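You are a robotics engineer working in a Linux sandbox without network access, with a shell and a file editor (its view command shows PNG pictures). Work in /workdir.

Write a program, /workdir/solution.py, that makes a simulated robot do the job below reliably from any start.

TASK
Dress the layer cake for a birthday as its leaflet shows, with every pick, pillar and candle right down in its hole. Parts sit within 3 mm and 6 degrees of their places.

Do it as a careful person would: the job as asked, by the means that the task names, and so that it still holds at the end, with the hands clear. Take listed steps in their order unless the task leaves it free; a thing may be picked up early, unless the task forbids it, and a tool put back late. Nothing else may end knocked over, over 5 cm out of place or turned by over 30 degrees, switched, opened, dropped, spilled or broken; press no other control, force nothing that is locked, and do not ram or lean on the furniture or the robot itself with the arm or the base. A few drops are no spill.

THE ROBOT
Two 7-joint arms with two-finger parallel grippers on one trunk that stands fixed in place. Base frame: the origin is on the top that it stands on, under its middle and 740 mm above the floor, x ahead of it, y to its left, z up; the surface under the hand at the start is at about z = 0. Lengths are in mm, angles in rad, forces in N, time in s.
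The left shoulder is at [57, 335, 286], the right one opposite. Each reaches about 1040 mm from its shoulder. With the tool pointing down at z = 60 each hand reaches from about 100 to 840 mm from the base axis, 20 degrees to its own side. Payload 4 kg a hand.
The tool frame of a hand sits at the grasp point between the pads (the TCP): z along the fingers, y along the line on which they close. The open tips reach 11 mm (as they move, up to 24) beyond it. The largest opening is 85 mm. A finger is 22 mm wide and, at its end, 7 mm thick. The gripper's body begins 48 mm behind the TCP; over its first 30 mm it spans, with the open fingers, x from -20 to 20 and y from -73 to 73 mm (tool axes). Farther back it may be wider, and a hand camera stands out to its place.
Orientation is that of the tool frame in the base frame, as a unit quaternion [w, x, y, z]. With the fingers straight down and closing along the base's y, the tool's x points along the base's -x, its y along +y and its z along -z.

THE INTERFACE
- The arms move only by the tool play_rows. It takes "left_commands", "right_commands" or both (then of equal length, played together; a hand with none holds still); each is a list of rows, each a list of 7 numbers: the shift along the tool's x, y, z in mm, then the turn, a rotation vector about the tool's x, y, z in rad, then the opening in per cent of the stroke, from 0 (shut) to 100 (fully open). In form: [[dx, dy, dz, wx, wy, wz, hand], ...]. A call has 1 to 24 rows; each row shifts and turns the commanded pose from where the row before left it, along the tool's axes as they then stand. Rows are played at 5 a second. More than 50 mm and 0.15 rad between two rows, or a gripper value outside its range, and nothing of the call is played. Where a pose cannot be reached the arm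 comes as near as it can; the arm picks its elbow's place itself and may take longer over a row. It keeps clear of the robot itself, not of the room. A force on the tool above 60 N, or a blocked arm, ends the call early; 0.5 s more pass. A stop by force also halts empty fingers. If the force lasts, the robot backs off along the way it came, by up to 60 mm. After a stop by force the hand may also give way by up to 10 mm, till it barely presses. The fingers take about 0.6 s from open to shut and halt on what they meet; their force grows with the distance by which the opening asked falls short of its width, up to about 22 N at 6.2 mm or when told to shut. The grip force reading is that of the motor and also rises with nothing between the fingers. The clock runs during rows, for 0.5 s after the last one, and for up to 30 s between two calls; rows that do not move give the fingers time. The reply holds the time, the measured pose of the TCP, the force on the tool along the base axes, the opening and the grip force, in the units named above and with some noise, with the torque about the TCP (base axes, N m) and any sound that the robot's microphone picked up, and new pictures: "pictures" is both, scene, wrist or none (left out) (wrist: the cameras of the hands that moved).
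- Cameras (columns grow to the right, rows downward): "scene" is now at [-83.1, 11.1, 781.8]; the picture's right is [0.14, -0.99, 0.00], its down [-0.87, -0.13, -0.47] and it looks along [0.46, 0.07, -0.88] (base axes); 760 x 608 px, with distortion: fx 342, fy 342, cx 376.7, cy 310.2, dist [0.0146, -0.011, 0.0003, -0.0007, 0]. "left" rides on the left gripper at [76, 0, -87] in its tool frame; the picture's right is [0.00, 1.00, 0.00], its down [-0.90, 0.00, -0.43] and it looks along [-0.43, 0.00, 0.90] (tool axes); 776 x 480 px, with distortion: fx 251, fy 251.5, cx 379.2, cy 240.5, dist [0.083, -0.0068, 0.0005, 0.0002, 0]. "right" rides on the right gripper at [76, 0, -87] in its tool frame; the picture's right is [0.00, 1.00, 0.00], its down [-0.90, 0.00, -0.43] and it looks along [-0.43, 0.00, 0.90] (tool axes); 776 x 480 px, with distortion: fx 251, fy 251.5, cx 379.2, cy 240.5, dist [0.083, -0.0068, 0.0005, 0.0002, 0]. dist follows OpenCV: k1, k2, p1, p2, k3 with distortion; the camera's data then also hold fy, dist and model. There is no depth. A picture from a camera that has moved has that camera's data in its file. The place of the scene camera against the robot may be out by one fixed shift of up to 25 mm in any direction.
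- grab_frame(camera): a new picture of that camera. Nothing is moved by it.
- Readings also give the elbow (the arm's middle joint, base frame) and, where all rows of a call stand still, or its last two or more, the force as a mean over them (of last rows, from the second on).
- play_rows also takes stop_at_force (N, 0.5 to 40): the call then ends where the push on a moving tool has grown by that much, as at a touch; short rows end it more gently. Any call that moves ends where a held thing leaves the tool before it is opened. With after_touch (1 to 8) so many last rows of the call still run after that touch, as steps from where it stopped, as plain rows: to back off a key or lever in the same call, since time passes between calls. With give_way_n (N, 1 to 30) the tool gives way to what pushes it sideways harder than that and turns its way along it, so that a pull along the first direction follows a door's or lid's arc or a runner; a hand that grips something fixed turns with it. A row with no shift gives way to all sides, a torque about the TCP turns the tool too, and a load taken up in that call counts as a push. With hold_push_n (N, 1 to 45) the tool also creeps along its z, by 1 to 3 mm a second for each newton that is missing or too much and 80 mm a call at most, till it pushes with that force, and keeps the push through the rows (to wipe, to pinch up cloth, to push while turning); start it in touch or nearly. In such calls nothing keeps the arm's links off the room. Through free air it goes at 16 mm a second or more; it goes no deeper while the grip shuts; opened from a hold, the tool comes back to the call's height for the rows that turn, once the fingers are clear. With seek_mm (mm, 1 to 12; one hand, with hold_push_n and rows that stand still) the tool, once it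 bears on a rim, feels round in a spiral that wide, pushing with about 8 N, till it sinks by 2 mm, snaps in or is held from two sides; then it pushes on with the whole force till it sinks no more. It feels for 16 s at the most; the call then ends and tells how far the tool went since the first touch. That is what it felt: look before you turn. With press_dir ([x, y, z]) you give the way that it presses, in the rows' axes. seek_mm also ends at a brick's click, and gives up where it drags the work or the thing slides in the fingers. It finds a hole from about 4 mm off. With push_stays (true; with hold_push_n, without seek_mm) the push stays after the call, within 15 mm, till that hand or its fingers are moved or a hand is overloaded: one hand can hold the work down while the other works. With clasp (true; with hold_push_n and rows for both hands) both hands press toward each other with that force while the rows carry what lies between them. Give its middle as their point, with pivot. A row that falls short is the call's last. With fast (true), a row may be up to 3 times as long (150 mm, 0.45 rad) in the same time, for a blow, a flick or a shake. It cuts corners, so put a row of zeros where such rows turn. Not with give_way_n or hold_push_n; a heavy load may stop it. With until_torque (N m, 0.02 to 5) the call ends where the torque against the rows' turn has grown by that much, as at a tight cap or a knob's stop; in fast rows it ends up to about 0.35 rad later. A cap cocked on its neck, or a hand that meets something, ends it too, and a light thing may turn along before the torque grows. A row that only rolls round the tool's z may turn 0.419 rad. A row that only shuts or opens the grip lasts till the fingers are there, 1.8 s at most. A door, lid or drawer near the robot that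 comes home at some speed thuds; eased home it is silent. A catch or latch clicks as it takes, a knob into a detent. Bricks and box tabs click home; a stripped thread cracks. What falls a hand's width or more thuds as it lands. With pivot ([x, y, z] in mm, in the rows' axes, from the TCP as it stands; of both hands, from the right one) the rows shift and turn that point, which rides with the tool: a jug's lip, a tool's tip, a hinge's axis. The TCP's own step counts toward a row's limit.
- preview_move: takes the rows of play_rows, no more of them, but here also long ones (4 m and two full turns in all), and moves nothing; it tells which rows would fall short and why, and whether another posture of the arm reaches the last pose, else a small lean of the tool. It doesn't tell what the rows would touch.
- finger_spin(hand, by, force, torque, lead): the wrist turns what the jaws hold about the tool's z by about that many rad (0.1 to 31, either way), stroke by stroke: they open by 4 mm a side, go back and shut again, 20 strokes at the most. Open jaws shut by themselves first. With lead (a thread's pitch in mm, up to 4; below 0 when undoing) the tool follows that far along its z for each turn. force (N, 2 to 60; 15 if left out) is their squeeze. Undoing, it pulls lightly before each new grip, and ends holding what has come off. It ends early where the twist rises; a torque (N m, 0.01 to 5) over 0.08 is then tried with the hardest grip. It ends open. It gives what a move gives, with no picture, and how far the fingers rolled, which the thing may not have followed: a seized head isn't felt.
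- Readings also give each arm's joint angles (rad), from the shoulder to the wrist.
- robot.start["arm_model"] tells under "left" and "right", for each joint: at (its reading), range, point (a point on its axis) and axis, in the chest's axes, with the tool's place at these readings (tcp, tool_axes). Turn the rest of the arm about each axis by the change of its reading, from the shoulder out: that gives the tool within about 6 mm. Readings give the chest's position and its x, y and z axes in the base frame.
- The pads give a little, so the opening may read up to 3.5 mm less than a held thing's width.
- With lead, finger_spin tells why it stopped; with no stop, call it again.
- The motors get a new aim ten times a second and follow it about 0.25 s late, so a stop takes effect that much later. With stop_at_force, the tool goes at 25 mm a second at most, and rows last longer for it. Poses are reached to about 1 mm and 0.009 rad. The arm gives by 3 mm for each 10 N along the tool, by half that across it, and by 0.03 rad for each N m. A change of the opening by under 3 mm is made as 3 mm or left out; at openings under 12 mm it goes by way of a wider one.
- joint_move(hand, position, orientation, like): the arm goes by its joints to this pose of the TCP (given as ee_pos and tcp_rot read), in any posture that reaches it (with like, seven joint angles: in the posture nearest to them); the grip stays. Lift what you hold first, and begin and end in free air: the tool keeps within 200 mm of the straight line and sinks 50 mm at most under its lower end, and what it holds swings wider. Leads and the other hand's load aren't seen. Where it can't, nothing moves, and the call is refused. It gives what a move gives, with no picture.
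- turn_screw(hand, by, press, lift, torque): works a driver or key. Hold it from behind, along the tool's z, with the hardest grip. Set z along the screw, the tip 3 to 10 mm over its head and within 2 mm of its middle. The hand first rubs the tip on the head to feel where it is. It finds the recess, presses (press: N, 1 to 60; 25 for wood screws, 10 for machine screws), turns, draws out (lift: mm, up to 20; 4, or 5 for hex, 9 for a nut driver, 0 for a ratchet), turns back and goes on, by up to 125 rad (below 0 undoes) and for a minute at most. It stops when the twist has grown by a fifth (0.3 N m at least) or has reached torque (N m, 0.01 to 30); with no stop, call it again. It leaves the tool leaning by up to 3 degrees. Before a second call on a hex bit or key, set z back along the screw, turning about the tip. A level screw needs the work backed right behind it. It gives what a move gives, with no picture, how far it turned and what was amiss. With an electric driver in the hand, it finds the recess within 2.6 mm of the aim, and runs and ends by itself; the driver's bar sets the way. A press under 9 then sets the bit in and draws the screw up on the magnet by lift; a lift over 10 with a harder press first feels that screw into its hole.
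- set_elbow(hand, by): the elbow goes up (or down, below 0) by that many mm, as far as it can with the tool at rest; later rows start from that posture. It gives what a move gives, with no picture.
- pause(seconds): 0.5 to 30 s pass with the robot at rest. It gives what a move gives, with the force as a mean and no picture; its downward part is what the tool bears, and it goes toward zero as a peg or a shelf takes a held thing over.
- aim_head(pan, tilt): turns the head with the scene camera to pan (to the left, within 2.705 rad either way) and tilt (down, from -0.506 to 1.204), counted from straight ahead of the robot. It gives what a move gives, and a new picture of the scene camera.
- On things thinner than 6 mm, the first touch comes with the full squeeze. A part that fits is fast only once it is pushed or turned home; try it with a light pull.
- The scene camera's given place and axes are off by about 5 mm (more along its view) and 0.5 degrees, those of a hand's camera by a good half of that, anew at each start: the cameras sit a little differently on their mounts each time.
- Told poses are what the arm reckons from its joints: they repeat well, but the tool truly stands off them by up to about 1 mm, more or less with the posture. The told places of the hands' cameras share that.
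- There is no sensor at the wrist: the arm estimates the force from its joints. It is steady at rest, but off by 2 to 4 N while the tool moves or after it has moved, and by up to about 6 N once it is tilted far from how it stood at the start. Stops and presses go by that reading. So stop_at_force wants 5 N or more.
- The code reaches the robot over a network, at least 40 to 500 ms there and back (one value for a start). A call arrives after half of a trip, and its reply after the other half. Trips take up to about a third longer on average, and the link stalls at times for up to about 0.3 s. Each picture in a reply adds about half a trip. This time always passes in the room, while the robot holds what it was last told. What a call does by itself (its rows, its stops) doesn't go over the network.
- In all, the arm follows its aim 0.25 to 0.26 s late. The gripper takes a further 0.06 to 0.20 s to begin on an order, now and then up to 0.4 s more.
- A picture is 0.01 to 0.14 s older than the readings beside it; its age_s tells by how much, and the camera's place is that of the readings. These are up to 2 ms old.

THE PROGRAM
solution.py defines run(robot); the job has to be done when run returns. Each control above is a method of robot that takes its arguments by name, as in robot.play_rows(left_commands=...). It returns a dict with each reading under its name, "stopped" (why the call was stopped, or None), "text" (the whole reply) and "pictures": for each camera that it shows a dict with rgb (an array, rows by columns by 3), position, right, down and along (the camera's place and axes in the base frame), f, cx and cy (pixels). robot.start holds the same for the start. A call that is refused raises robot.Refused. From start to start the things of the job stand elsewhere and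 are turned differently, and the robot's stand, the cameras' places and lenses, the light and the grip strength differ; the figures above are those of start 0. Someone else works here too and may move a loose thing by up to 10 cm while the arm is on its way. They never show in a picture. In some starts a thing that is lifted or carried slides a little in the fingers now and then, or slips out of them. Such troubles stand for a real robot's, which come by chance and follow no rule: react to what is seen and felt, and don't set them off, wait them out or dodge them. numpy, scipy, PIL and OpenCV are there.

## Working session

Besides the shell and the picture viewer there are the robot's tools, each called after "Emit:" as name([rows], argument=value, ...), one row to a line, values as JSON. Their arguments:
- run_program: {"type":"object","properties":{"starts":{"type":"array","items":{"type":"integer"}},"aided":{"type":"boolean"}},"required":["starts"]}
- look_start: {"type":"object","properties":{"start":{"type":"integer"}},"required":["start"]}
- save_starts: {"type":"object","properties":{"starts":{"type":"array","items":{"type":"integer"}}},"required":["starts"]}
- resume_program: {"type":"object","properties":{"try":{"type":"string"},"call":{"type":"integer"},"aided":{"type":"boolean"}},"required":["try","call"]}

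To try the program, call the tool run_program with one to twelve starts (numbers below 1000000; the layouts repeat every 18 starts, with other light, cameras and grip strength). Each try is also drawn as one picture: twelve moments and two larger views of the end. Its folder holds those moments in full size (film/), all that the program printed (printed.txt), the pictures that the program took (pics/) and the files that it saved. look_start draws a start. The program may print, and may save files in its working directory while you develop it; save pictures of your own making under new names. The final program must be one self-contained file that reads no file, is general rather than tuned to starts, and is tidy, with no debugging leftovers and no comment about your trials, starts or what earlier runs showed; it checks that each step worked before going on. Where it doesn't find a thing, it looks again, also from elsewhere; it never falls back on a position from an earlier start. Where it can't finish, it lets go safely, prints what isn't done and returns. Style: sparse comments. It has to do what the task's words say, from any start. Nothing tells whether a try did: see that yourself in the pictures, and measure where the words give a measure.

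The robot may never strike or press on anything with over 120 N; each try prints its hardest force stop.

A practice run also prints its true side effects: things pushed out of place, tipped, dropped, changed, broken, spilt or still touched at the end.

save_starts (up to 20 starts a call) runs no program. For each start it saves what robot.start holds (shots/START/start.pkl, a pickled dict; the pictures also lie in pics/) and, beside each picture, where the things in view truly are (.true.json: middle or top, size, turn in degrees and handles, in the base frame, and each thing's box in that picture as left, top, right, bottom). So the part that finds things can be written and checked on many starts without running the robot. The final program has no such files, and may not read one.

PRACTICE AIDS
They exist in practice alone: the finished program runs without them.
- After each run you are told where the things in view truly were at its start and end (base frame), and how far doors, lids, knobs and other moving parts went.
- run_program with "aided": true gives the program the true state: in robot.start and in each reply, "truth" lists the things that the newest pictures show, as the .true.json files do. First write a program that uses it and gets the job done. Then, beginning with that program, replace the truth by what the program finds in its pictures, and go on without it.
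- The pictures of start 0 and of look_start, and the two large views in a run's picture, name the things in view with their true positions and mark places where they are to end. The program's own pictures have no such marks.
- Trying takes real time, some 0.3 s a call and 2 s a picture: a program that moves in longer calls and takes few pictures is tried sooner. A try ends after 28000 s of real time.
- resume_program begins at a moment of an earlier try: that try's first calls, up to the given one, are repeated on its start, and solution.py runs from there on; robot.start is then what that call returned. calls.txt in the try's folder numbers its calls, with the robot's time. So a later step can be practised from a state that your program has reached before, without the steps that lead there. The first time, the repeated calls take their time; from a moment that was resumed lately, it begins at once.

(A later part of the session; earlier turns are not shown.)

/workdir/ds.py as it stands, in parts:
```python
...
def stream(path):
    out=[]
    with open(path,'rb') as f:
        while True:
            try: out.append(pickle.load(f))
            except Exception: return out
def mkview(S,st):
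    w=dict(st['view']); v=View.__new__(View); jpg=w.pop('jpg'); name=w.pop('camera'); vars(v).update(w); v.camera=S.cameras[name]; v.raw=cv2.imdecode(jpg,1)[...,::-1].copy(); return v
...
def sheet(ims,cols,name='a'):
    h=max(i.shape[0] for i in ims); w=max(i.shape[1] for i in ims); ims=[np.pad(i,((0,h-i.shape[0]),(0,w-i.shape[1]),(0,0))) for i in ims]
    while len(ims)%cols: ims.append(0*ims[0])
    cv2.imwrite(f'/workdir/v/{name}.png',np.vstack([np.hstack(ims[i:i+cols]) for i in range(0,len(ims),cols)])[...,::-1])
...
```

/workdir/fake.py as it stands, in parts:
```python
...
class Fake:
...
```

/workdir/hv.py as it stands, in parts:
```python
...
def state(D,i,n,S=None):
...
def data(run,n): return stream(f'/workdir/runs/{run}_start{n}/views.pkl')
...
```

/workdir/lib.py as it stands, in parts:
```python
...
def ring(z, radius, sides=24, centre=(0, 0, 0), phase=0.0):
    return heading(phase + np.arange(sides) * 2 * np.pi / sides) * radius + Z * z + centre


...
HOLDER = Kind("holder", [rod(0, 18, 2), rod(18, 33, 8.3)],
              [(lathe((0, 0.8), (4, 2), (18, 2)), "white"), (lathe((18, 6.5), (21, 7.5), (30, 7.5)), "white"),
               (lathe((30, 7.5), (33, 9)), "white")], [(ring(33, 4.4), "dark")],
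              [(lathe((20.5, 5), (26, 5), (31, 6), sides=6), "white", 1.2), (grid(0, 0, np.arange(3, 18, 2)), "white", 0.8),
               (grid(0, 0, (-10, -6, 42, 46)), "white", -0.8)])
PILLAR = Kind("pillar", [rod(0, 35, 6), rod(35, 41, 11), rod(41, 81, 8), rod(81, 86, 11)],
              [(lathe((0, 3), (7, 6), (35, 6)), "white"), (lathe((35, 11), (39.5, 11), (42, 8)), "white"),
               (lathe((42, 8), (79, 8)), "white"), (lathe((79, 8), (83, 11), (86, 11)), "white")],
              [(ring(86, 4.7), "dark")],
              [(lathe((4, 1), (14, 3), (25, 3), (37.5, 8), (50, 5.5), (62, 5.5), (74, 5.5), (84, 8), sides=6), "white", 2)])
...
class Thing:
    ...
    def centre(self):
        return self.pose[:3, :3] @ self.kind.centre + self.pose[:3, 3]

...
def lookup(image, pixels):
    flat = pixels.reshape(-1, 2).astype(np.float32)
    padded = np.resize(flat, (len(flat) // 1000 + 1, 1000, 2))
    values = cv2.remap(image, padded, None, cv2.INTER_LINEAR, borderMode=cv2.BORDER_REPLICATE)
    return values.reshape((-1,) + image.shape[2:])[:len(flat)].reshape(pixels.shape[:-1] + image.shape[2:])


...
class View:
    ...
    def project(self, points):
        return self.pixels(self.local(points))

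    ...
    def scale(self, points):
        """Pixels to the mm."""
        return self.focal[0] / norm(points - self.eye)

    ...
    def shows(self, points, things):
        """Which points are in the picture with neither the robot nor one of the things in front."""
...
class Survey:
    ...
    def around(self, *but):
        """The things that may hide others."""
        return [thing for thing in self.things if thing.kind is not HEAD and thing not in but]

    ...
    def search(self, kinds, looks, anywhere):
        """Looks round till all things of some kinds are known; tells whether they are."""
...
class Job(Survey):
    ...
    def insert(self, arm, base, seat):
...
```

```bash
cd /workdir && python hv.py 033 176 w45 435,-301,8 229 230 251 259 261 263 275 295 331 337 388 398 400 405 406 2>&1 | tail -3; cat src/d_view.py
```

```text
# ---------------------------------------------------------------- pictures

def ramp(value, low, high):
    return np.clip((value - low) / (high - low), 0, 1)


def chroma(rgb):
    logs = np.log(rgb + 12)
    return logs[..., 0] - logs[..., 1], logs[..., 1] - logs[..., 2]


def lookup(image, pixels):
    flat = pixels.reshape(-1, 2).astype(np.float32)
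    padded = np.resize(flat, (len(flat) // 1000 + 1, 1000, 2))
    values = cv2.remap(image, padded, None, cv2.INTER_LINEAR, borderMode=cv2.BORDER_REPLICATE)
    return values.reshape((-1,) + image.shape[2:])[:len(flat)].reshape(pixels.shape[:-1] + image.shape[2:])


class Camera:
    """What has been learnt about a camera: how it sits on its mount, and its colour cast."""

    def __init__(self, name):
        self.name, self.mount, self.gain = name, np.eye(4), None
        self.doubt = 15.0 if name == "scene" else 3.0


class View:
    def __init__(self, camera, picture, arms):
        self.camera, self.raw = camera, picture["rgb"]
        self.told = frame(np.array(picture["position"], float), picture["along"], np.array(picture["right"], float))
        self.focal = np.array([picture["f"], picture.get("fy", picture["f"])])
        self.middle = np.array([picture["cx"], picture["cy"]])
        self.lens = np.array(picture.get("dist", np.zeros(5)), float)
        self.size = np.array(self.raw.shape[1::-1])
        self.tools = {arm.name: arm.pose for arm in arms}
        self.robot = np.vstack([np.vstack([place_balls(arm.pose, hand_balls(round(arm.width))),
                                           limb_balls(arm.q, arm.side)]) for arm in arms])
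        self.robot = self.robot[norm(self.robot[:, :3] - self.eye) > self.robot[:, 3] + 6]
        if camera.gain is None:
            camera.gain = self.grey_balance()

    @property
    def pose(self):
        return self.told @ self.camera.mount

    @property
    def eye(self):
        return self.pose[:3, 3]

    def local(self, points):
        pose = self.pose
        return (points - pose[:3, 3]) @ pose[:3, :3]

    def project(self, points):
        return self.pixels(self.local(points))

    def pixels(self, local):
        depth = np.maximum(local[..., 2], 1.0)
        x, y = local[..., 0] / depth, local[..., 1] / depth
        k1, k2, p1, p2, k3 = self.lens
        square = np.minimum(x * x + y * y, 6)
        radial = 1 + square * (k1 + square * (k2 + square * k3))
        return stack(x * radial + 2 * p1 * x * y + p2 * (square + 2 * x * x),
                     y * radial + 2 * p2 * x * y + p1 * (square + 2 * y * y)) * self.focal + self.middle

    def scale(self, points):
        """Pixels to the mm."""
        return self.focal[0] / norm(points - self.eye)

    def frames(self, pixels):
        return (np.abs(pixels - self.size / 2) < self.size / 2 - 5).all(-1)

    def shows(self, points, things):
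        """Which points are in the picture with neither the robot nor one of the things in front."""
        ray, far = unit(points - self.eye), norm(points - self.eye)
        centres = self.robot[:, :3] - self.eye
        along = np.clip(ray @ centres.T, 0, far[:, None] - 3)
        miss = (centres ** 2).sum(1) - 2 * along * (ray @ centres.T) + along ** 2
        seen = self.frames(self.project(points)) & (miss > (self.robot[:, 3] + 0.5) ** 2).all(1)
        back = np.minimum(2.5 + np.geomspace(2, 420, 26) - 2, far[seen, None] - 130).clip(2.5)
        probes = points[seen, None] - ray[seen, None] * back[..., None]
        seen[seen] = (distance(probes, things, far=1.0) > 0).all(1)
        return seen

    def grey_balance(self):
        """Gains that make the table's top grey; it is what most of the picture shows around the robot."""
        pixels = self.project(stack(*combos(np.arange(0, 520, 8), np.arange(-500, 500, 8)), 0))
        colours = lookup(cv2.blur(self.raw, (3, 3)), pixels[self.frames(pixels)]).astype(float)
        colours = colours[colours.max(1) > 60]
        hues = stack(*chroma(colours))
        crowd = (norm(hues[::20, None] - hues) < 0.025).sum(1) * (norm(hues[::20]) < 0.28)
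        grey = colours[norm(hues - hues[::20][crowd.argmax()]) < 0.04].mean(0)
        return (grey.mean() / grey).astype(np.float32)

    @property
    @functools.lru_cache(maxsize=6)
    def rgb(self):
        return cv2.GaussianBlur(self.raw * self.camera.gain, (0, 0), 0.7)

    def colour(self, name):
        """How much each pixel has a colour, from 0 to 1."""
        return self.colours[name] / np.float32(255)

    def colours(self):
        red, yellow = chroma(self.rgb)
        green, blue = self.rgb[..., 1], self.rgb[..., 2]
        scale = self.focal[0] / max(self.eye[2], 150)

        def bump(image, operation, size):
            kernel = np.ones((int(size * scale) | 1,) * 2, np.uint8)
            return cv2.morphologyEx(np.log(image + 12), operation, kernel)

        grey = ramp(yellow, 0.22, 0.15) * ramp(red, 0.28, 0.18) * ramp(red, -0.2, -0.1)
        stripes = ramp(bump(green, cv2.MORPH_BLACKHAT, 9), 0.08, 0.3)
        golden = ramp(yellow, 0.3, 0.55) * ramp(red, 0.42, 0.3) * ramp(yellow - 2 * red, -0.05, 0.15)
        bee = (ramp(cv2.GaussianBlur(golden, (0, 0), 1.8 * scale), 0.1, 0.45)
               * ramp(cv2.GaussianBlur(stripes, (0, 0), 2.5 * scale), 0.03, 0.2))
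        level = np.log(cv2.medianBlur(np.where(grey > 0.5, blue, np.median(blue[grey > 0.5])).clip(0, 255).astype(np.uint8),
                                      min(int(45 * scale), 99) | 1) + 12.0).astype(np.float32)
        white = grey * ramp(np.log(self.rgb[..., 0] + 12) - level, 0.03, 0.16)
        maps = {"tan": ramp(yellow, 0.16, 0.23) * ramp(yellow, 0.9, 0.7) * ramp(red, 0, 0.04) * ramp(red, 0.52, 0.44),
                "orange": ramp(yellow, 0.53, 0.75) * ramp(red, 0.12, 0.21),
                "bee": bee,
                "near bee": ramp(cv2.GaussianBlur(bee, (0, 0), 3 * scale), 0.05, 0.3),
                "golden": golden,
                "white": white,
                "spike": np.maximum(white, grey * ramp(bump(self.rgb[..., 0], cv2.MORPH_TOPHAT, 8), 0.05, 0.2)),
                "blue": ramp(red, -0.1, -0.3),
                "line": stripes,
                "paper": ramp(red + yellow, 0.04, 0.09) * ramp(red + yellow, 0.3, 0.2),
                "table": ramp(red + yellow, 0.09, 0.04) * ramp(green, 40, 70)}
        return {name: (255 * image).astype(np.uint8) for name, image in maps.items()}

    def cover(self, things, margin=2.0):
        """Where the picture shows neither the robot nor one of the things."""
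        free = np.zeros(self.raw.shape[:2], np.uint8)
        free[4:-4, 4:-4] = 1
        sphere = np.vstack([ring(np.sin(a), np.cos(a), 8) for a in (-1.1, -0.4, 0.4, 1.1)])
        groups = [apply(t.pose, s.skin)[None] for t in things for s in t.kind.solids if s.half.max() < 500]
        for shapes in map(self.local, groups + [self.robot[:, None, :3] + sphere * (self.robot[:, None, 3:] + 1)]):
            ahead, pixels = shapes[..., 2] > 10, self.pixels(shapes).clip(-3e4, 3e4).round().astype(np.int32)
            for i in np.flatnonzero((ahead & (norm(shapes[..., :2]) < 2.5 * shapes[..., 2])).any(1)):
                cv2.fillConvexPoly(free, cv2.convexHull(pixels[i, ahead[i]]), 0)
        size = int(2 * margin * self.focal[0] / max(self.eye[2], 150)) | 1
        return cv2.erode(free, np.ones((size, size), np.uint8)).astype(np.float32)


# ---------------------------------------------------------------- fitting a thing to pictures

# The mix of red, green and blue in which each colour is brighter than what lies around it.
CONTRAST = {"white": (0.1, 0.2, 0.7), "dark": (-0.4, -0.4, -0.2), "tan": (0.5, 0, -0.7), "orange": (0.4, 0, -0.8),
            "bee": (0, -0.1, -0.9), "blue": (-0.9, -0.1, 0.1), "paper": (0.8, 0.2, -0.3), "line": (-0.5, -0.5, 0)}
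RIM_COLOURS = list(CONTRAST)


def facing(a, b, c):
    return unit(np.cross(b - a, c - a))


def outline(kind, pose, view, things):
    """The visible points on a thing's outline: own frame, normals in the picture, colours."""
    eye = apply(inv(pose), view.eye[None])[0]
    marks = [(points, colour) for points, colour in kind.marks if unit(eye - points[0]) @ facing(*points[:3]) > 0.35]
    hulls, marks = ([piece for piece in pieces if view.local(apply(pose, piece[0]))[:, 2].min() > 15]
                    for pieces in (kind.hulls, marks))
    rims, found = [], [(np.zeros((0, 3)), np.zeros((0, 3)), np.zeros(0, int))]
    for points, colour in hulls + marks:
        local = view.local(apply(pose, points))
        flat = local[:, :2] / local[:, 2:] * view.focal
        order = cv2.convexHull(flat.astype(np.float32), returnPoints=False)[:, 0]
        order = np.append(order, order[0])
        along = np.diff(flat[order], axis=0)
        rims.append((points[order], flat[order], unit(along[:, ::-1] * [1, -1]), np.cumsum(np.r_[0, norm(along)]), colour))
    for index, (points, flat, _, length, colour) in enumerate(rims):
        count = int(np.clip(length[-1] / 2.5, 8, 110))
        at = np.interp((np.arange(count) + 0.5) * length[-1] / count, length, np.arange(len(length)))
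        side, part = at.astype(int), (at % 1)[:, None]
        here = flat[side] + part * (flat[side + 1] - flat[side])
        keep = np.full(count, colour is not None)
        for other, (_, rim, normals, _, tint) in enumerate(rims[:len(hulls)]):
            if other != index and (index < len(hulls) or tint is None):
                keep &= (here @ normals.T - (rim[:-1] * normals).sum(1)).max(1) > 0.7
        step = (points[side + 1] - points[side])[keep]
        found.append((points[side][keep] + part[keep] * step, unit(step),
                      np.full(keep.sum(), RIM_COLOURS.index(colour or "white"))))
    points, steps, colours = map(np.concatenate, zip(*found))
    seen = view.shows(apply(pose, points), things)
    points, steps = points[seen], steps[seen]
    along = view.project(apply(pose, points + 0.2 * steps)) - view.project(apply(pose, points))
    return points, unit(along[:, ::-1] * [1, -1]), colours[seen]


def find_edges(view, pixels, normals, colours, span):
    """How far along its normal each point's edge lies, in pixels, and how clear it is, from 0 to 1."""
    offsets = np.arange(-span - 2, span + 2.1, 0.5)
    profile = lookup(view.rgb, pixels[:, None] + normals[:, None] * offsets[:, None])
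    own = (profile * np.array(list(CONTRAST.values()))[colours, None]).sum(-1)
    response = np.maximum(own[:, 2:-4] - own[:, 4:-2], 0.3 * norm(profile[:, 2:-4] - profile[:, 4:-2]))
    lines = colours == RIM_COLOURS.index("line")
    response[lines] = (own[:, 3:-3] - (own[:, :-6] + own[:, 6:]) / 2)[lines].clip(0)
    offsets, rows = offsets[3:-3], np.arange(len(pixels))
    before, here, after = response[:, :-2], response[:, 1:-1], response[:, 2:]
    peaks = np.where((here >= before) & (here > after), here, 0)
    best = (np.sqrt(peaks) * np.exp(-(offsets[1:-1] / span) ** 2)).argmax(1)
    before, here, after = before[rows, best], here[rows, best], after[rows, best]
    offset = offsets[best + 1] + 0.25 * ((after - before) / np.maximum(2 * here - before - after, 1e-3)).clip(-1, 1)
    strength = (peaks[rows, best] / (0.035 * (profile.mean((1, 2)) + 25))) ** 2
    return offset, strength / (1 + strength)


def fit(kind, pose, views, things, doubt, carriers=None, exact=1, spans=(5, 4, 3, 2, 1.2, 0.8)):
    """Moves a pose till the outline lies on the edges in the views.

    doubt holds how far each of the pose's shifts and turns may be off. With carriers, one for each view,
    the pose counts from these. The first views, as many as exact says, count as true; the others may slip.
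    Returns the pose, the share of the outline that is matched, and how many points that rests on."""
    middle = shift(kind.centre)
    prior = pose @ middle
    carriers = carriers or [np.eye(4)] * len(views)
    slips = np.zeros((len(views), 3))
    slip_doubt = np.repeat([0.1 if i < exact else view.camera.doubt for i, view in enumerate(views)], 3)
    stiffness = np.diag(1 / np.concatenate([doubt, slip_doubt]) ** 2)
    axes = np.kron(np.eye(2), pose[:3, :3])
    stiffness[:6, :6] = axes.T @ stiffness[:6, :6] @ axes
    matched = count = 0
    for span in spans:
        square = stiffness.copy()
        force = -stiffness @ np.concatenate([untwist(inv(prior) @ pose @ middle), slips.ravel()])
        matched = count = 0
        for i, view in enumerate(views):
            world = shift(slips[i]) @ carriers[i] @ pose
            points, normals, colours = outline(kind, world, view, things)
            if len(points) < 6:
                continue
            places = apply(world, points)
            pixels = view.project(places)
            scale = view.scale(places.mean(0))
            reach = max(span * scale, 1.5)
            offset, clear = find_edges(view, pixels, normals, colours, reach)
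            slope = np.einsum("knp,np->nk", view.project(places + 0.1 * np.eye(3)[:, None]) - pixels, normals) / 0.1
            own = slope @ world[:3, :3]
            jacobian = np.zeros((len(points), len(square)))
            jacobian[:, :3], jacobian[:, 3:6] = own, np.cross(points - kind.centre, own)
            jacobian[:, 6 + 3 * i:9 + 3 * i] = slope
            weight = clear / (1 + (offset / (0.4 * reach)) ** 2) / (0.5 + 0.3 * reach) ** 2
            square += jacobian.T @ (jacobian * weight[:, None])
            force += jacobian.T @ (weight * offset)
            matched += (clear * np.exp(-(offset / (0.7 + 0.35 * scale)) ** 2)).sum()
            count += len(points)
        step = np.linalg.solve(square, force)
        pose = pose @ middle @ twist(step[:6]) @ inv(middle)
        slips += step[6:].reshape(-1, 3)
    return pose, matched / max(count, 1), count


def fit_nearby(kind, pose, views, things, doubt, axis):
    """Fits from a pose and, since edges that lie close may mislead that, from places beside it across an axis."""
    starts = apply(frame(np.zeros(3), axis, views[0].pose[:3, 0]), ring(0, 3, 6))
    fits = [fit(kind, pose, views, things, doubt)]
    fits += [fit(kind, shift(start) @ pose, views, things, doubt, spans=(3, 2, 1.2, 0.8)) for start in starts]
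    return fits[np.argmax([match * count / (count + 10) - 0.012 * norm((found - pose)[:3, 3]) - 0.05 * (i > 0)
                           for i, (found, match, count) in enumerate(fits)])]


def standing(doubt, turning=0.3):
    return np.array([doubt, doubt, 0.05, 0.001, 0.001, turning])


def loose(doubt, turning):
    return np.array([doubt] * 3 + [turning] * 3)


def dots_of(kind, pose):
    """A bee that stands shows its wings, while its spike is hidden or in the shade."""
    return STANDING_BEE_DOTS if kind is BEE and pose[2, 2] > 0.9 else kind.dots


def agreement(kind, pose, view, things):
    """How well the colours in a view speak for a pose, from -1 to 1, and the share that it shows."""
    vote = shown = 0
    for points, colour, weight in dots_of(kind, pose):
        points = apply(pose, points)
        seen = view.shows(points, things)
        vote += weight * (seen * (2 * lookup(view.colour(colour), view.project(points)) - 1)).mean()
        shown += abs(weight) * seen.mean()
    return vote / (shown + 0.05), shown / sum(abs(weight) for _, _, weight in dots_of(kind, pose))


class Evidence:
    """What some views tell about the places that the known things above a level leave free for a sought kind."""

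    def __init__(self, views, things, level=0, sought=None):
        screens = [Thing(SCREENS.get(sought, {}).get(thing.kind, thing.kind), thing.pose)
                   for thing in things if thing.centre[2] > level]
        self.views, self.free = views, [view.cover(screens) for view in views]

    def sharpness(self, points):
        """For each view, the pixels to the mm with which it shows each point."""
        sharp = []
        for view, free in zip(self.views, self.free):
            local = view.local(points)
            steep = ramp(unit(view.eye - points)[..., 2], 0.3, 0.75)
            sharp.append(lookup(free, view.pixels(local)) * view.scale(points) * steep * (local[..., 2] > 20))
        return np.array(sharp)

    def vote(self, dots, poses, most=99):
        """How well the colours speak for each of the poses."""
        middles = poses[:, :3, 3]
        weights = self.sharpness(np.vstack([apply(poses[::len(poses) // 20 + 1], d[0]).reshape(-1, 3) for d in dots])).mean(1)
        total, trust = np.zeros(len(middles)), 1e-6
        for i in np.argsort(-weights)[:most]:
            view = self.views[i]
            for points, colour, weight in dots:
                signed = (2 * view.colour(colour) - 1) * self.free[i]
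                total += weights[i] * weight * lookup(signed, view.project(apply(poses, points))).mean(1)
            trust += weights[i]
        return total / trust / sum(abs(d[2]) for d in dots)

    def share(self, colour, level, floor):
        """A map of how much of a colour shows at some height over a floor."""
        points = floor.points * [1, 1, 0] + level * Z
        weights = self.sharpness(points) ** 2
        total = sum(w * lookup(view.colour(colour), view.project(points)) for w, view in zip(weights, self.views))
        return floor.picture(total / (weights.sum(0) + 0.02))

    def spots(self, colour, radius, level, floor):
        """The middles and strengths of the patches of a colour, best first."""
        share = cv2.GaussianBlur(self.share(colour, level, floor), (0, 0), 0.6 * radius / floor.step)
        peaks = (share == ndimage.maximum_filter(share, int(2 * radius / floor.step) + 1))[floor.inside]
        share = share[floor.inside]
        peaks = np.flatnonzero(peaks & (share > 0.13))
        return [(floor.points[i] * [1, 1, 0] + level * Z, share[i]) for i in peaks[np.argsort(-share[peaks])]]


class Floor:
    """A grid over a level surface on which things may lie."""
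    step = 3.0

    def __init__(self, level, holds):
        cells = stack(*np.meshgrid(np.arange(-260, 760, self.step), np.arange(-720, 720, self.step)), level)
        self.level, self.inside = level, holds(cells)
        self.points = cells[self.inside]

    def picture(self, values):
        image = np.zeros(self.inside.shape, np.float32)
        image[self.inside] = values
        return image


# For each kind: the colour, radius and own place of the patch by which it is spotted, how far off that may be,
# and the ways in which it can rest, the usual ones first: tilt, roll and the height of the patch.
SPOTTING = {
    PLATE: ("orange", 70, PLATE_TOP, 21, [(0, 0, PLATE_TOP)]),
    BIG_RACK: ("tan", 65, BIG_RACK_TOP, 36, [(0, 0, BIG_RACK_TOP)]),
    SMALL_RACK: ("tan", 42, SMALL_RACK_TOP, 36, [(0, 0, SMALL_RACK_TOP)]),
    HEXAGON: ("tan", 24, HEX_TOP, 12, [(0, 0, HEX_TOP)]),
    HIVE: ("orange", 14, 18, 6, [(0, 0, 18), (95, 0, 15.3)]),
    BEE: ("bee", 9, 39, 6, [(90, 90, 8), (79, 90, 8.5), (135, 90, 8), (180, 0, 8), (70, 0, 14.3), (90, 0, 14), (0, 0, 11)]),
    PILLAR: ("white", 10, 55, 30, [(91.4, 0, 10.6)]),
    HOLDER: ("white", 7, 25, 6, [(90, 0, 7.6), (180, 0, 8)]),
    CANDLE: ("blue", 6, 25, 18, [(90, 0, 4)]),
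}


def resting_poses(kind, level):
    """For each way in which a thing can rest on a surface, its poses with its spotted patch above the origin."""
    _, _, spot, _, rests = SPOTTING[kind]
    for tilt, roll, up in rests:
        period = 360 if tilt % 180 else 360 / (kind.symmetry or 360)
        lying = shift((level + up) * Z) @ turn("y", rad(tilt)) @ turn("z", rad(roll)) @ shift(-spot * Z)
        if lying[2, 3] > -2:
            yield turn("z", rad(np.arange(0, period, min(15, 350 / kind.radius)))) @ lying


def merit_of(match, vote, count):
    """How sure a pose is by its outline and its colours; colour alone is not enough."""
    return min((match + vote) / 2, 1.3 * match) * count / (count + 15)


def identify(kind, place, level, evidence, things, guesses=()):
    """The merit and the best pose of a kind of thing at a spotted patch."""
    def judge(pose, doubt, rarity):
        pose, match, count = fit(kind, pose, views, things, doubt)
        return merit_of(match, evidence.vote(dots_of(kind, pose), pose[None], 3)[0], count) - rarity, pose

    _, radius, spot, window, rests = SPOTTING[kind]
    sharp = evidence.sharpness(place * [1, 1, 0] + ring(level + min(radius, spot), radius, 8)).mean(1)
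    views = [evidence.views[i] for i in np.argsort(-sharp)[:4] if sharp[i] > 0.4 * sharp.max()]
    steps = np.linspace(-window, window, min(2 * window // 3 + 1, 13))
    shifts = shift(grid(steps, steps, 0) + place * [1, 1, 0])[:, None]
    groups = [(shifts @ turns).reshape(-1, 4, 4) for turns in resting_poses(kind, level)]
    poses, ways = np.concatenate(groups), np.repeat(np.arange(len(groups)), [len(group) for group in groups])
    votes = np.concatenate([evidence.vote(dots_of(kind, group[0]), group, 3) for group in groups]) - 0.02 * ways
    found = [(0, None)] + [judge(pose, standing(4), -0.03) for pose in guesses]
    for _ in range(2 + len(rests)):
        best = votes.argmax()
        if votes[best] > 0.05:
            found.append(judge(poses[best], standing(4), 0.008 * ways[best]))
        votes[(ways == ways[best]) & (norm(poses[:, :3, 2] - poses[best, :3, 2]) < 0.5)] = -1
    found.sort(key=lambda pair: -pair[0])
    if kind in (BEE, HOLDER, PILLAR, CANDLE) and found[0][0] < 0.6:
        found += [judge(pose, np.array([4, 4, 2, 0.3, 0.3, 0.3]), 0.08) for _, pose in found[:3] if pose is not None]
    return max(found, key=lambda pair: pair[0])


def find_ring(view, centre, radius):
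    """The pixel at the middle of the white ring round a hole near centre, or None."""
    steps = np.arange(-66, 67) / 3
    across = stack(*np.meshgrid(steps, steps), 0)
    patch = lookup(view.rgb, view.project(centre + across)) @ np.float32([-0.3, 0, 1])
    trim = 66 - int(3 * radius + 6)
    far = norm(across[trim:-trim, trim:-trim])
    match = cv2.matchTemplate(patch, ((far < radius) & (far > radius - 3.3)).astype(np.float32), cv2.TM_CCOEFF_NORMED)
    _, quality, _, corner = cv2.minMaxLoc(match)
    centre = centre + np.append(np.subtract(corner, trim) / 3, 0)
    spokes = ring(0, 1, 48)
    for span in (2.5, 1.5):
        radii = radius + np.linspace(-span, span, 31)
        blue = lookup(view.rgb, view.project(centre + spokes[:, None] * radii[:, None]))[..., 2]
        fall = np.maximum(-np.gradient(blue, axis=1), 0) ** 3 + 1e-9
        edge = fall @ radii / fall.sum(1)
        circle = least_squares(lambda c: spokes[:, :2] @ c[:2] + c[2] - edge, [0, 0, radius], loss="soft_l1", f_scale=0.1)
        centre, radius = centre + np.append(circle.x[:2], 0), circle.x[2]
    return view.project(centre) if quality > 0.5 and np.abs(circle.fun).mean() < 0.25 else None


def rings_in(view, cake):
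    """Pairs of a hole's place on the cake and the pixel where it shows."""
    pairs = []
    for holes, radius in ((PILLAR_HOLES, 10.4), (BEE_HOLES, 6.4)):
        for hole, centre in zip(holes, apply(cake, holes)):
            if unit(view.eye - centre)[2] > 0.55 and view.shows(centre + ring(0, radius + 3, 8), []).all():
                pixel = find_ring(view, centre, radius)
                if pixel is not None:
                    pairs.append((hole, pixel))
    return pairs


def calibrate(views, cake, mount_doubt, cake_doubt):
    """Finds how the cameras of some views sit, and returns the cake's pose. Each view may slip a little."""
    cameras = list(dict.fromkeys(view.camera for view in views))
    for _ in range(2):
        sights = [(view, *map(np.array, zip(*pairs))) for view in views if (pairs := rings_in(view, cake))]
        for camera in cameras:
            if sum(len(holes) for view, holes, _ in sights if view.camera is camera) < 3 * len(views) / len(cameras):
                raise Trouble(f"the {camera.name} camera does not show the cake's holes")
        doubt = np.concatenate([cake_doubt] + [mount_doubt] * len(cameras) + [loose(0.5, 0.001)] * len(sights))

        def misfit(change):
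            steps, errors = twist(change.reshape(-1, 6)), []
            for (view, holes, pixels), slip in zip(sights, steps[-len(sights):]):
                view.camera.mount = steps[1 + cameras.index(view.camera)] @ slip
                errors.append((view.project(apply(cake @ steps[0], holes)) - pixels).ravel() / 0.25)
            return np.concatenate(errors + [change / doubt])

        best = least_squares(misfit, np.zeros(len(doubt)), x_scale=doubt, loss="soft_l1", max_nfev=30)
        moved, *mounts = twist(best.x.reshape(-1, 6))
        for camera, mount in zip(cameras, mounts):
            camera.mount = mount
        note("  calibrated", len(sights), "px %.1f" % np.percentile(np.abs(best.fun[:-len(doubt)]), 85), "slip %.1f" % np.abs(best.fun[-6 * len(sights):]).max(), best.nfev)  #dev
        if np.percentile(np.abs(best.fun[:-len(doubt)]), 85) > 5 or np.abs(best.fun[-6 * len(sights):]).max() > 12:
            raise Trouble("the pictures of the cake don't agree")
        cake = cake @ moved
    return cake
```

View /workdir/v/a.png

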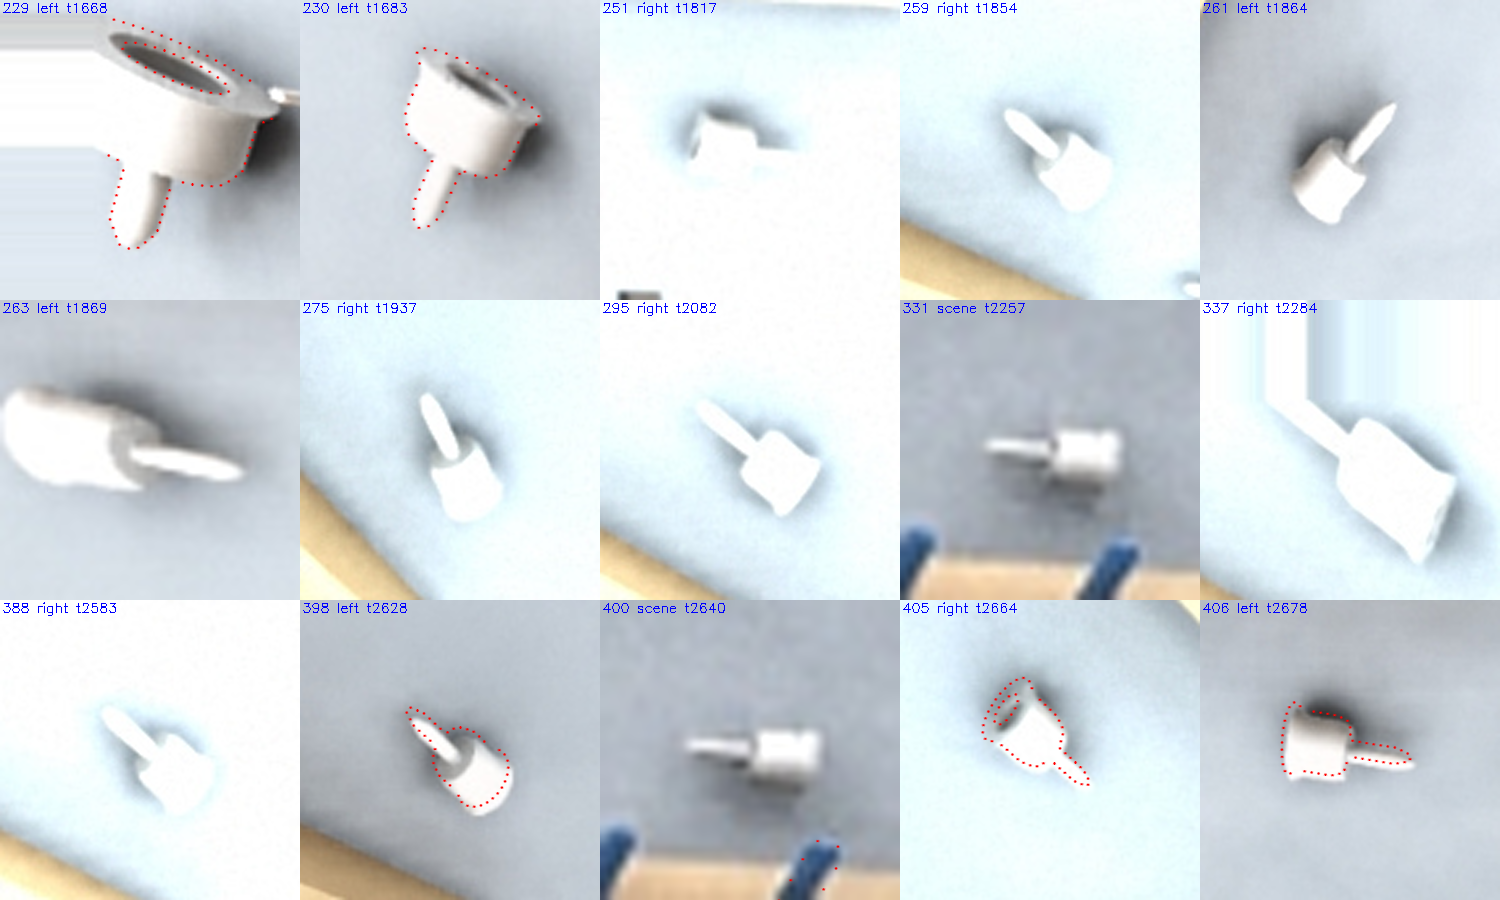

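```bash
cd /workdir && sed -n '/for balls in busy:/,/def get_bearings/p' src/g_survey.py | sed -n '18,110p'; cat ds.py | head -50; cat > t/x1.py <<'EOF'
import sys; sys.path.insert(0,'/workdir')
from hv import *
D=data('033',176); ims=[]
for i in (251,259,261,388,398,405):
    S=state(D,i,176); v=mkview(S,D[i]); ims.append(cv2.resize(v.raw,(500,310)))
sheet(ims,3)
EOF
python t/x1.py
```

```text
        for arm in arms or [arm for arm in self.arms if not arm.held]:
            hand = arm.hand(poses)[:, ::3]
            free = (height(hand) > TRAVEL_HEIGHT - 10) & (room(hand, arm.obstacles()) > 20)
            for balls in busy:
                free[free] = ball_gap(hand[free], np.vstack([balls[::2] + [0, 0, up, 0] for up in (-50, 0, 50, 100)])) > 30
            totals = cost[free] + 0.6 * arm.awkwardness(poses[free])
            options += [(total, arm, pose) for total, pose in zip(totals, poses[free]) if total < 25]
        failed = []
        for _, arm, pose in sorted(options, key=lambda option: option[0]):
            if len(failed) < 50 and sum(other is arm and norm(place - pose[:3, 3]) < 70 for other, place in failed) < 3:
                if arm.try_travel(pose[None], bool(busy)):
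                    return arm
                failed.append((arm, pose[:3, 3]))
        raise NoWay("there is no place to look from")

    def look(self, points, far=200, slant=20, **options):
        return self.snap(self.aim_camera(points, far, slant, **options))[0]

    def find_cake(self, view):
        """The cake's pose as one view from above tells it, the height included."""
        things = [thing for thing in self.around() if thing.kind in (TRUNK, LEAFLET)]
        poses = upright(*combos(np.arange(100, 650, 10.0), np.arange(-450, 450, 10.0), 0, 0))
        pose = poses[Evidence([view], things).vote(CAKE.dots[:2], poses).argmax()]
        doubt = np.array([20, 20, 20, 0.002, 0.002, 0.3])
        pose = fit(CAKE_SHAPE, pose, [view], things, doubt, spans=(12, 8, 6, 4, 3))[0]
        fits = [fit(CAKE, pose @ turn("z", yaw), [view], things, doubt / 4) for yaw in rad(np.arange(0, 120, 5.0))]
        return max(fits, key=lambda found: found[1] + len(rings_in(view, found[0])) / 9 * (found[1] > 0.45))[0]

    def find_leaflet(self, views):
        things = self.around(self.leaflet)
        yaw, ahead, aside = combos(rad(np.arange(-84, 85, 4.0)), np.arange(120, 420, 10.0), np.arange(-300, 301, 12.0))
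        poses = shift(self.cake.pose[:3, 3]) @ turn("z", yaw) @ shift(stack(ahead, aside, 0))
        pose = poses[Evidence(views, things).vote(LEAFLET.dots, poses, 3).argmax()]
        pose = fit(LEAFLET, pose, views, things, standing(20), exact=0, spans=(16, 12, 8, 6, 4, 3))[0]
        # The printed frame and the shadow at the foot can hold a fit, so it starts again from all around.
        for scale in (1, 0.7):
            starts = pose @ upright(*(scale * values for values in combos((0, -8, 8), (0, -11, 11), 0, rad([0, -2.7, 2.7]))))
            fits = [fit(LEAFLET, start, views, things, standing(20), exact=0, spans=(7, 5, 3, 3)) for start in starts]
            pose = max(fits, key=lambda found: found[1])[0]
        return pose

    def find_table(self, views):
        """The work place: the table's grey top from its near, right corner to the wall and the next place."""
        fixed = [self.things[0], self.leaflet]
        reach = Floor(0, lambda cells: (distance(cells + 12 * Z, fixed) > -6) & (norm(cells) < 850))
        grey = Evidence(views, self.around()).share("table", 0, reach) > 0.6
        patches, _ = ndimage.label(ndimage.binary_opening(grey, iterations=4))
        wide = (patches > 0) & (np.bincount(patches.ravel())[patches] > 4000)
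        axes = turn("z", yaw_of(self.leaflet.pose))
        corner = axes @ shift(np.percentile(apply(inv(axes), reach.points[wide[reach.inside]]), 0.5, axis=0))
        note("  table", corner[:3, 3], (inv(corner) @ self.cake.pose)[:3, 3])  #dev
        self.add(NEXT_PLACE, corner)
        work_place = [Thing(WORK_PLACE, corner)]
        return Floor(0, lambda cells: reach.inside & (distance(cells, work_place) < 0))

    def calibrate_hand(self, arm):
        views = []
        for far, slant, roll in ((220, 5, 0), (160, 30, 45), (170, 30, 90), (160, 17, 135), (170, 30, 180)):
            top = apply(self.cake.pose, np.vstack([CAKE_TOP * Z, BEE_HOLES]))
            views.append(self.look(top, far, slant, arms=[arm], apart=views, roll=rad(90 + roll * arm.side)))
            if len(views) == 1:
                steps = np.arange(-30, 31, 2.0)
                poses = self.cake.pose @ shift(grid(steps, steps, 0))
                pose = poses[Evidence(views, []).vote(CAKE.dots[:2], poses).argmax()]
                self.cake.pose = fit(CAKE_SHAPE, pose, views, [], standing(8, 0.001), spans=(8, 6, 4, 3))[0]
        cake = max(self.cake.pose @ turn("z", rad([0, 60])), key=lambda pose: sum(len(rings_in(view, pose)) for view in views))
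        self.views += views
        cake = calibrate(self.views[1:], cake, loose(3, 0.005), [20, 20, 0.3, 0.002, 0.002, 0.2])
        self.cake.pose = upright(cake[0, 3], cake[1, 3], 0, yaw_of(cake))
        self.cameras[arm.name].doubt = 1.0

    def get_bearings(self):
from lib import *
import pickle,json
from geo import show
np.set_printoptions(precision=2,suppress=True,linewidth=200)
class Rb:
    def __init__(s,o): s.start=o
def start_views(n):
    o=pickle.load(open(f'/workdir/shots/{n}/start.pkl','rb')); arms=[Arm(Rb(o),k,[]) for k in('left','right')]
    return [View(Camera(k),o['pictures'][k],arms) for k in('scene','left','right')]
def truth(n): return json.load(open(f'/workdir/shots/{n}/pics/000_scene.true.json'))['things']
def overlay(v,kind,pose,things=(),k=3,half=None,img=None,label=''):
    c=apply(pose,kind.centre[None])[0]; u=v.project(c).round(); half=half or int(kind.radius*v.scale(c)*1.05+8)
    k=k if img is None else img/(2*half)
    im=cv2.resize(cv2.getRectSubPix(v.raw,(2*half,2*half),tuple(map(float,u-.5))),None,fx=k,fy=k,interpolation=cv2.INTER_CUBIC)
    p,n,col=outline(kind,pose,v,things)
    for a in (v.project(apply(pose,p))-u+half+.5)*k-.5: cv2.circle(im,tuple((a*16).round().astype(int).tolist()),10,(255,0,0),-1,cv2.LINE_AA,4)
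    cv2.putText(im,label,(2,11),0,.4,(0,0,255),1); return im
import lib,fake
def load(run,n,name='views.pkl'):
    d=pickle.load(open(f'/workdir/runs/{run}_start{n}/{name}','rb')); S=Survey(fake.Fake(n%18))
    for k,c in d['cams'].items(): vars(S.cameras[k]).update(c)
    S.views=[]
    for w in d['views']:
        v=View.__new__(View); vars(v).update(w); v.camera=S.cameras[w['camera']]; S.views.append(v)
    S.things[:]=[Thing(getattr(lib,k),p) for k,p in d['things']]; S.cake=S.all(CAKE)[0]; S.leaflet=S.all(LEAFLET)[0]
    return S
def report(S,n):
    out=[]
    for t in truth(n%18)[1:]:
        c=[x for x in S.things if x.kind.name.split()[-1]==t['name'].split()[-1] and x.kind is not CAKE]
        if not c: out.append(t['name']+' MISSING'); continue
        x=min(c,key=lambda x:norm(x.centre-t['centre'])); e=norm(x.centre-t['centre']); tl=np.degrees(np.arccos(x.pose[2,2].clip(-1,1)))
        if e>3.5 or abs(tl-t['tilt'])>8: out.append(f"{t['name']} {t['centre']} off {e:.0f} tilt {tl:.0f}/{t['tilt']}")
    return out
def mosaic(S,views=None,z=8,step=1.5,box=(-200,720,-620,680),marks=True):
    views=views or S.views
    xs=np.arange(box[1],box[0],-step); ys=np.arange(box[3],box[2],-step)
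    P=stack(*np.meshgrid(xs,ys,indexing='ij'),z)
    E=Evidence(views,[t for t in S.things if t.kind in (TRUNK,CAKE,LEAFLET)]); best=np.zeros(P.shape[:2]); im=np.zeros(P.shape,np.uint8)
    for v,f in zip(views,E.free):
        e=Evidence([],[]); e.views=[v]; e.free=[f]; s=e.sharpness(P)[0]; m=s>best; best[m]=s[m]; im[m]=(lookup(v.raw,v.project(P[m]))*v.camera.gain).clip(0,255)
    if marks:
        for t in S.things:
            if t.kind in COUNTS:
                px=lambda p:(int((box[3]-p[1])/step),int((box[1]-p[0])/step))
                cv2.circle(im,px(t.centre),int(t.kind.radius/step),(255,0,0),1); cv2.putText(im,t.kind.name[:3],px(t.centre+[0,-t.kind.radius,0]),0,.4,(0,0,255),1)
    return im
import glob
def stream(path):
    out=[]
```

View /workdir/v/a.png

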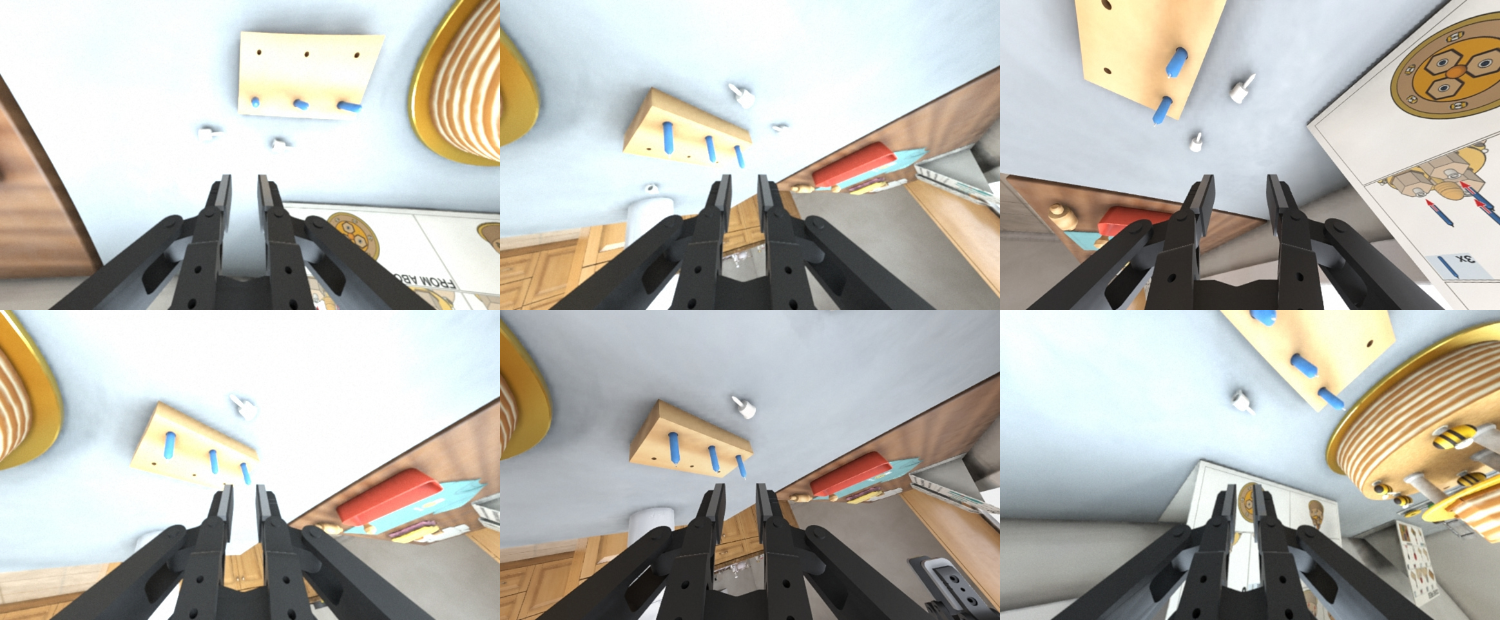

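```bash
cd /workdir && sed -n 50,80p ds.py; cat > t/x2.py <<'EOF'
import sys; sys.path.insert(0,'/workdir')
from hv import *
import glob,re
for p in sorted(glob.glob('/workdir/runs/0[23]*_start*/views.pkl')):
    run,n=re.search(r'(\d+)_start(\d+)',p).groups(); n=int(n)
    if run<'026' or run in('031','032'): continue
    D=stream(p); out={}
    S=Job(fake.Fake(n%18))
    for i in range(13,min(len(D),45)):
        S=state(D,i,n,S); v=mkview(S,D[i])
        P=np.array([t.centre for t in S.things if t.kind in (HOLDER,PILLAR) and not t.placed and t.centre[2]<15]).reshape(-1,3)
        for c in P:
            r=c*[1,1,0]+ring(0,32,12)
            ok=v.shows(r,S.around())
            if ok.mean()>.6 and (v.scale(c)>.7 or v.camera.name=='scene'): out.setdefault(v.camera.name,[]).append(np.median(lookup(v.raw,v.project(r[ok]))[:,1]))
    print(run,n,{k:(int(np.median(x)),int(max(x))) for k,x in sorted(out.items())},flush=True)
EOF
timeout 550 python t/x2.py
```

```text
    out=[]
    with open(path,'rb') as f:
        while True:
            try: out.append(pickle.load(f))
            except Exception: return out
def mkview(S,st):
    w=dict(st['view']); v=View.__new__(View); jpg=w.pop('jpg'); name=w.pop('camera'); vars(v).update(w); v.camera=S.cameras[name]; v.raw=cv2.imdecode(jpg,1)[...,::-1].copy(); return v
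def load2(run,n,upto=None,fixed=False,first=0,cls=None):
    """state at record upto (inclusive), with views first..upto"""
    D=stream(f'/workdir/runs/{run}_start{n}/views.pkl'); D=D[:None if upto is None else upto+1]; st=D[-1]
    S=(cls or Survey)(fake.Fake(n%18))
    for k,c in st['cams'].items(): vars(S.cameras[k]).update(c)
    S.views=[mkview(S,d) for d in D[first:]]
    S.things[:]=[]
    for k,p,pl in st['things']:
        if not fixed or k in('TRUNK','HEAD','CAKE','LEAFLET'): S.things.append(Thing(getattr(lib,k),p)); S.things[-1].placed=pl
    if S.all(CAKE): S.cake=S.all(CAKE)[0]; S.leaflet=S.all(LEAFLET)[0]
    for a,d in zip(S.arms,st['arms']):
        a.pose,a.q,a.width,a.grip=d['pose'],d['q'],d['width'],d['grip']; a.held=S.things[d['held']] if d['held'] is not None and not fixed else None
    S.D=D
    return S
def sheet(ims,cols,name='a'):
    h=max(i.shape[0] for i in ims); w=max(i.shape[1] for i in ims); ims=[np.pad(i,((0,h-i.shape[0]),(0,w-i.shape[1]),(0,0))) for i in ims]
    while len(ims)%cols: ims.append(0*ims[0])
    cv2.imwrite(f'/workdir/v/{name}.png',np.vstack([np.hstack(ims[i:i+cols]) for i in range(0,len(ims),cols)])[...,::-1])
def at(S,p,k=3,half=45,size=230):
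    out=[]; p=np.array(p,float); th=min(S.things[4:],key=lambda t:norm(t.centre-p))
    sh=[v.shows(p+ring(0,6,6),[t for t in S.around() if t.kind not in STEMS]).mean()*v.scale(p) for v in S.views]
    for i in np.argsort(sh)[::-1][:k]:
        v=S.views[i]; out.append(overlay(v,th.kind,th.pose,S.around(th),half=int(half*v.scale(p)),img=size,label='%d %.2f %s'%(i,v.scale(p),th.kind.name))[:size,:size])
    return out
026 108 {'right': (155, 180), 'scene': (174, 186)}
026 109 {'left': (192, 192), 'scene': (198, 211)}
026 110 {'left': (138, 138), 'right': (182, 182), 'scene': (178, 193)}
026 111 {'scene': (166, 181)}
026 112 {'left': (122, 157), 'right': (215, 221), 'scene': (135, 174)}
026 113 {'right': (193, 217), 'scene': (124, 183)}
027 114 {'left': (169, 209), 'scene': (161, 198)}
027 115 {'right': (205, 207), 'scene': (150, 176)}
027 116 {'left': (227, 242), 'right': (225, 229), 'scene': (177, 193)}
027 118 {'left': (108, 115), 'right': (180, 201), 'scene': (159, 200)}
027 130 {'right': (169, 209), 'scene': (166, 189)}
027 131 {'left': (177, 177), 'right': (139, 139), 'scene': (149, 166)}
028 117 {'left': (181, 184), 'right': (186, 205), 'scene': (148, 211)}
028 119 {'left': (197, 211), 'right': (167, 169), 'scene': (192, 213)}
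028 120 {'left': (134, 141), 'right': (188, 195), 'scene': (167, 191)}
028 121 {'left': (171, 221), 'right': (168, 169), 'scene': (158, 165)}
028 123 {'left': (172, 208), 'scene': (197, 219)}
028 128 {'scene': (180, 194)}
029 117 {'right': (137, 171), 'scene': (151, 203)}
029 128 {'right': (111, 111), 'scene': (179, 197)}
029 135 {'left': (157, 169), 'right': (172, 182), 'scene': (158, 201)}
029 139 {'right': (223, 223), 'scene': (242, 254)}
029 146 {'scene': (175, 185)}
029 156 {'left': (146, 165), 'scene': (173, 190)}
030 148 {'left': (88, 89), 'right': (197, 197), 'scene': (137, 158)}
030 149 {'left': (112, 112), 'right': (143, 157), 'scene': (105, 150)}
030 151 {}
030 153 {'left': (108, 108), 'right': (167, 168), 'scene': (150, 216)}
030 158 {'right': (118, 118), 'scene': (176, 202)}
030 161 {'left': (134, 151), 'right': (140, 176), 'scene': (128, 166)}
033 162 {'left': (147, 149), 'right': (160, 166), 'scene': (164, 198)}
033 165 {'left': (184, 205), 'scene': (155, 174)}
033 168 {'left': (154, 157), 'scene': (172, 184)}
033 171 {'left': (155, 155), 'right': (181, 199), 'scene': (132, 167)}
033 173 {'left': (128, 132), 'right': (184, 184), 'scene': (212, 218)}
033 176 {'left': (128, 128), 'scene': (104, 172)}
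```

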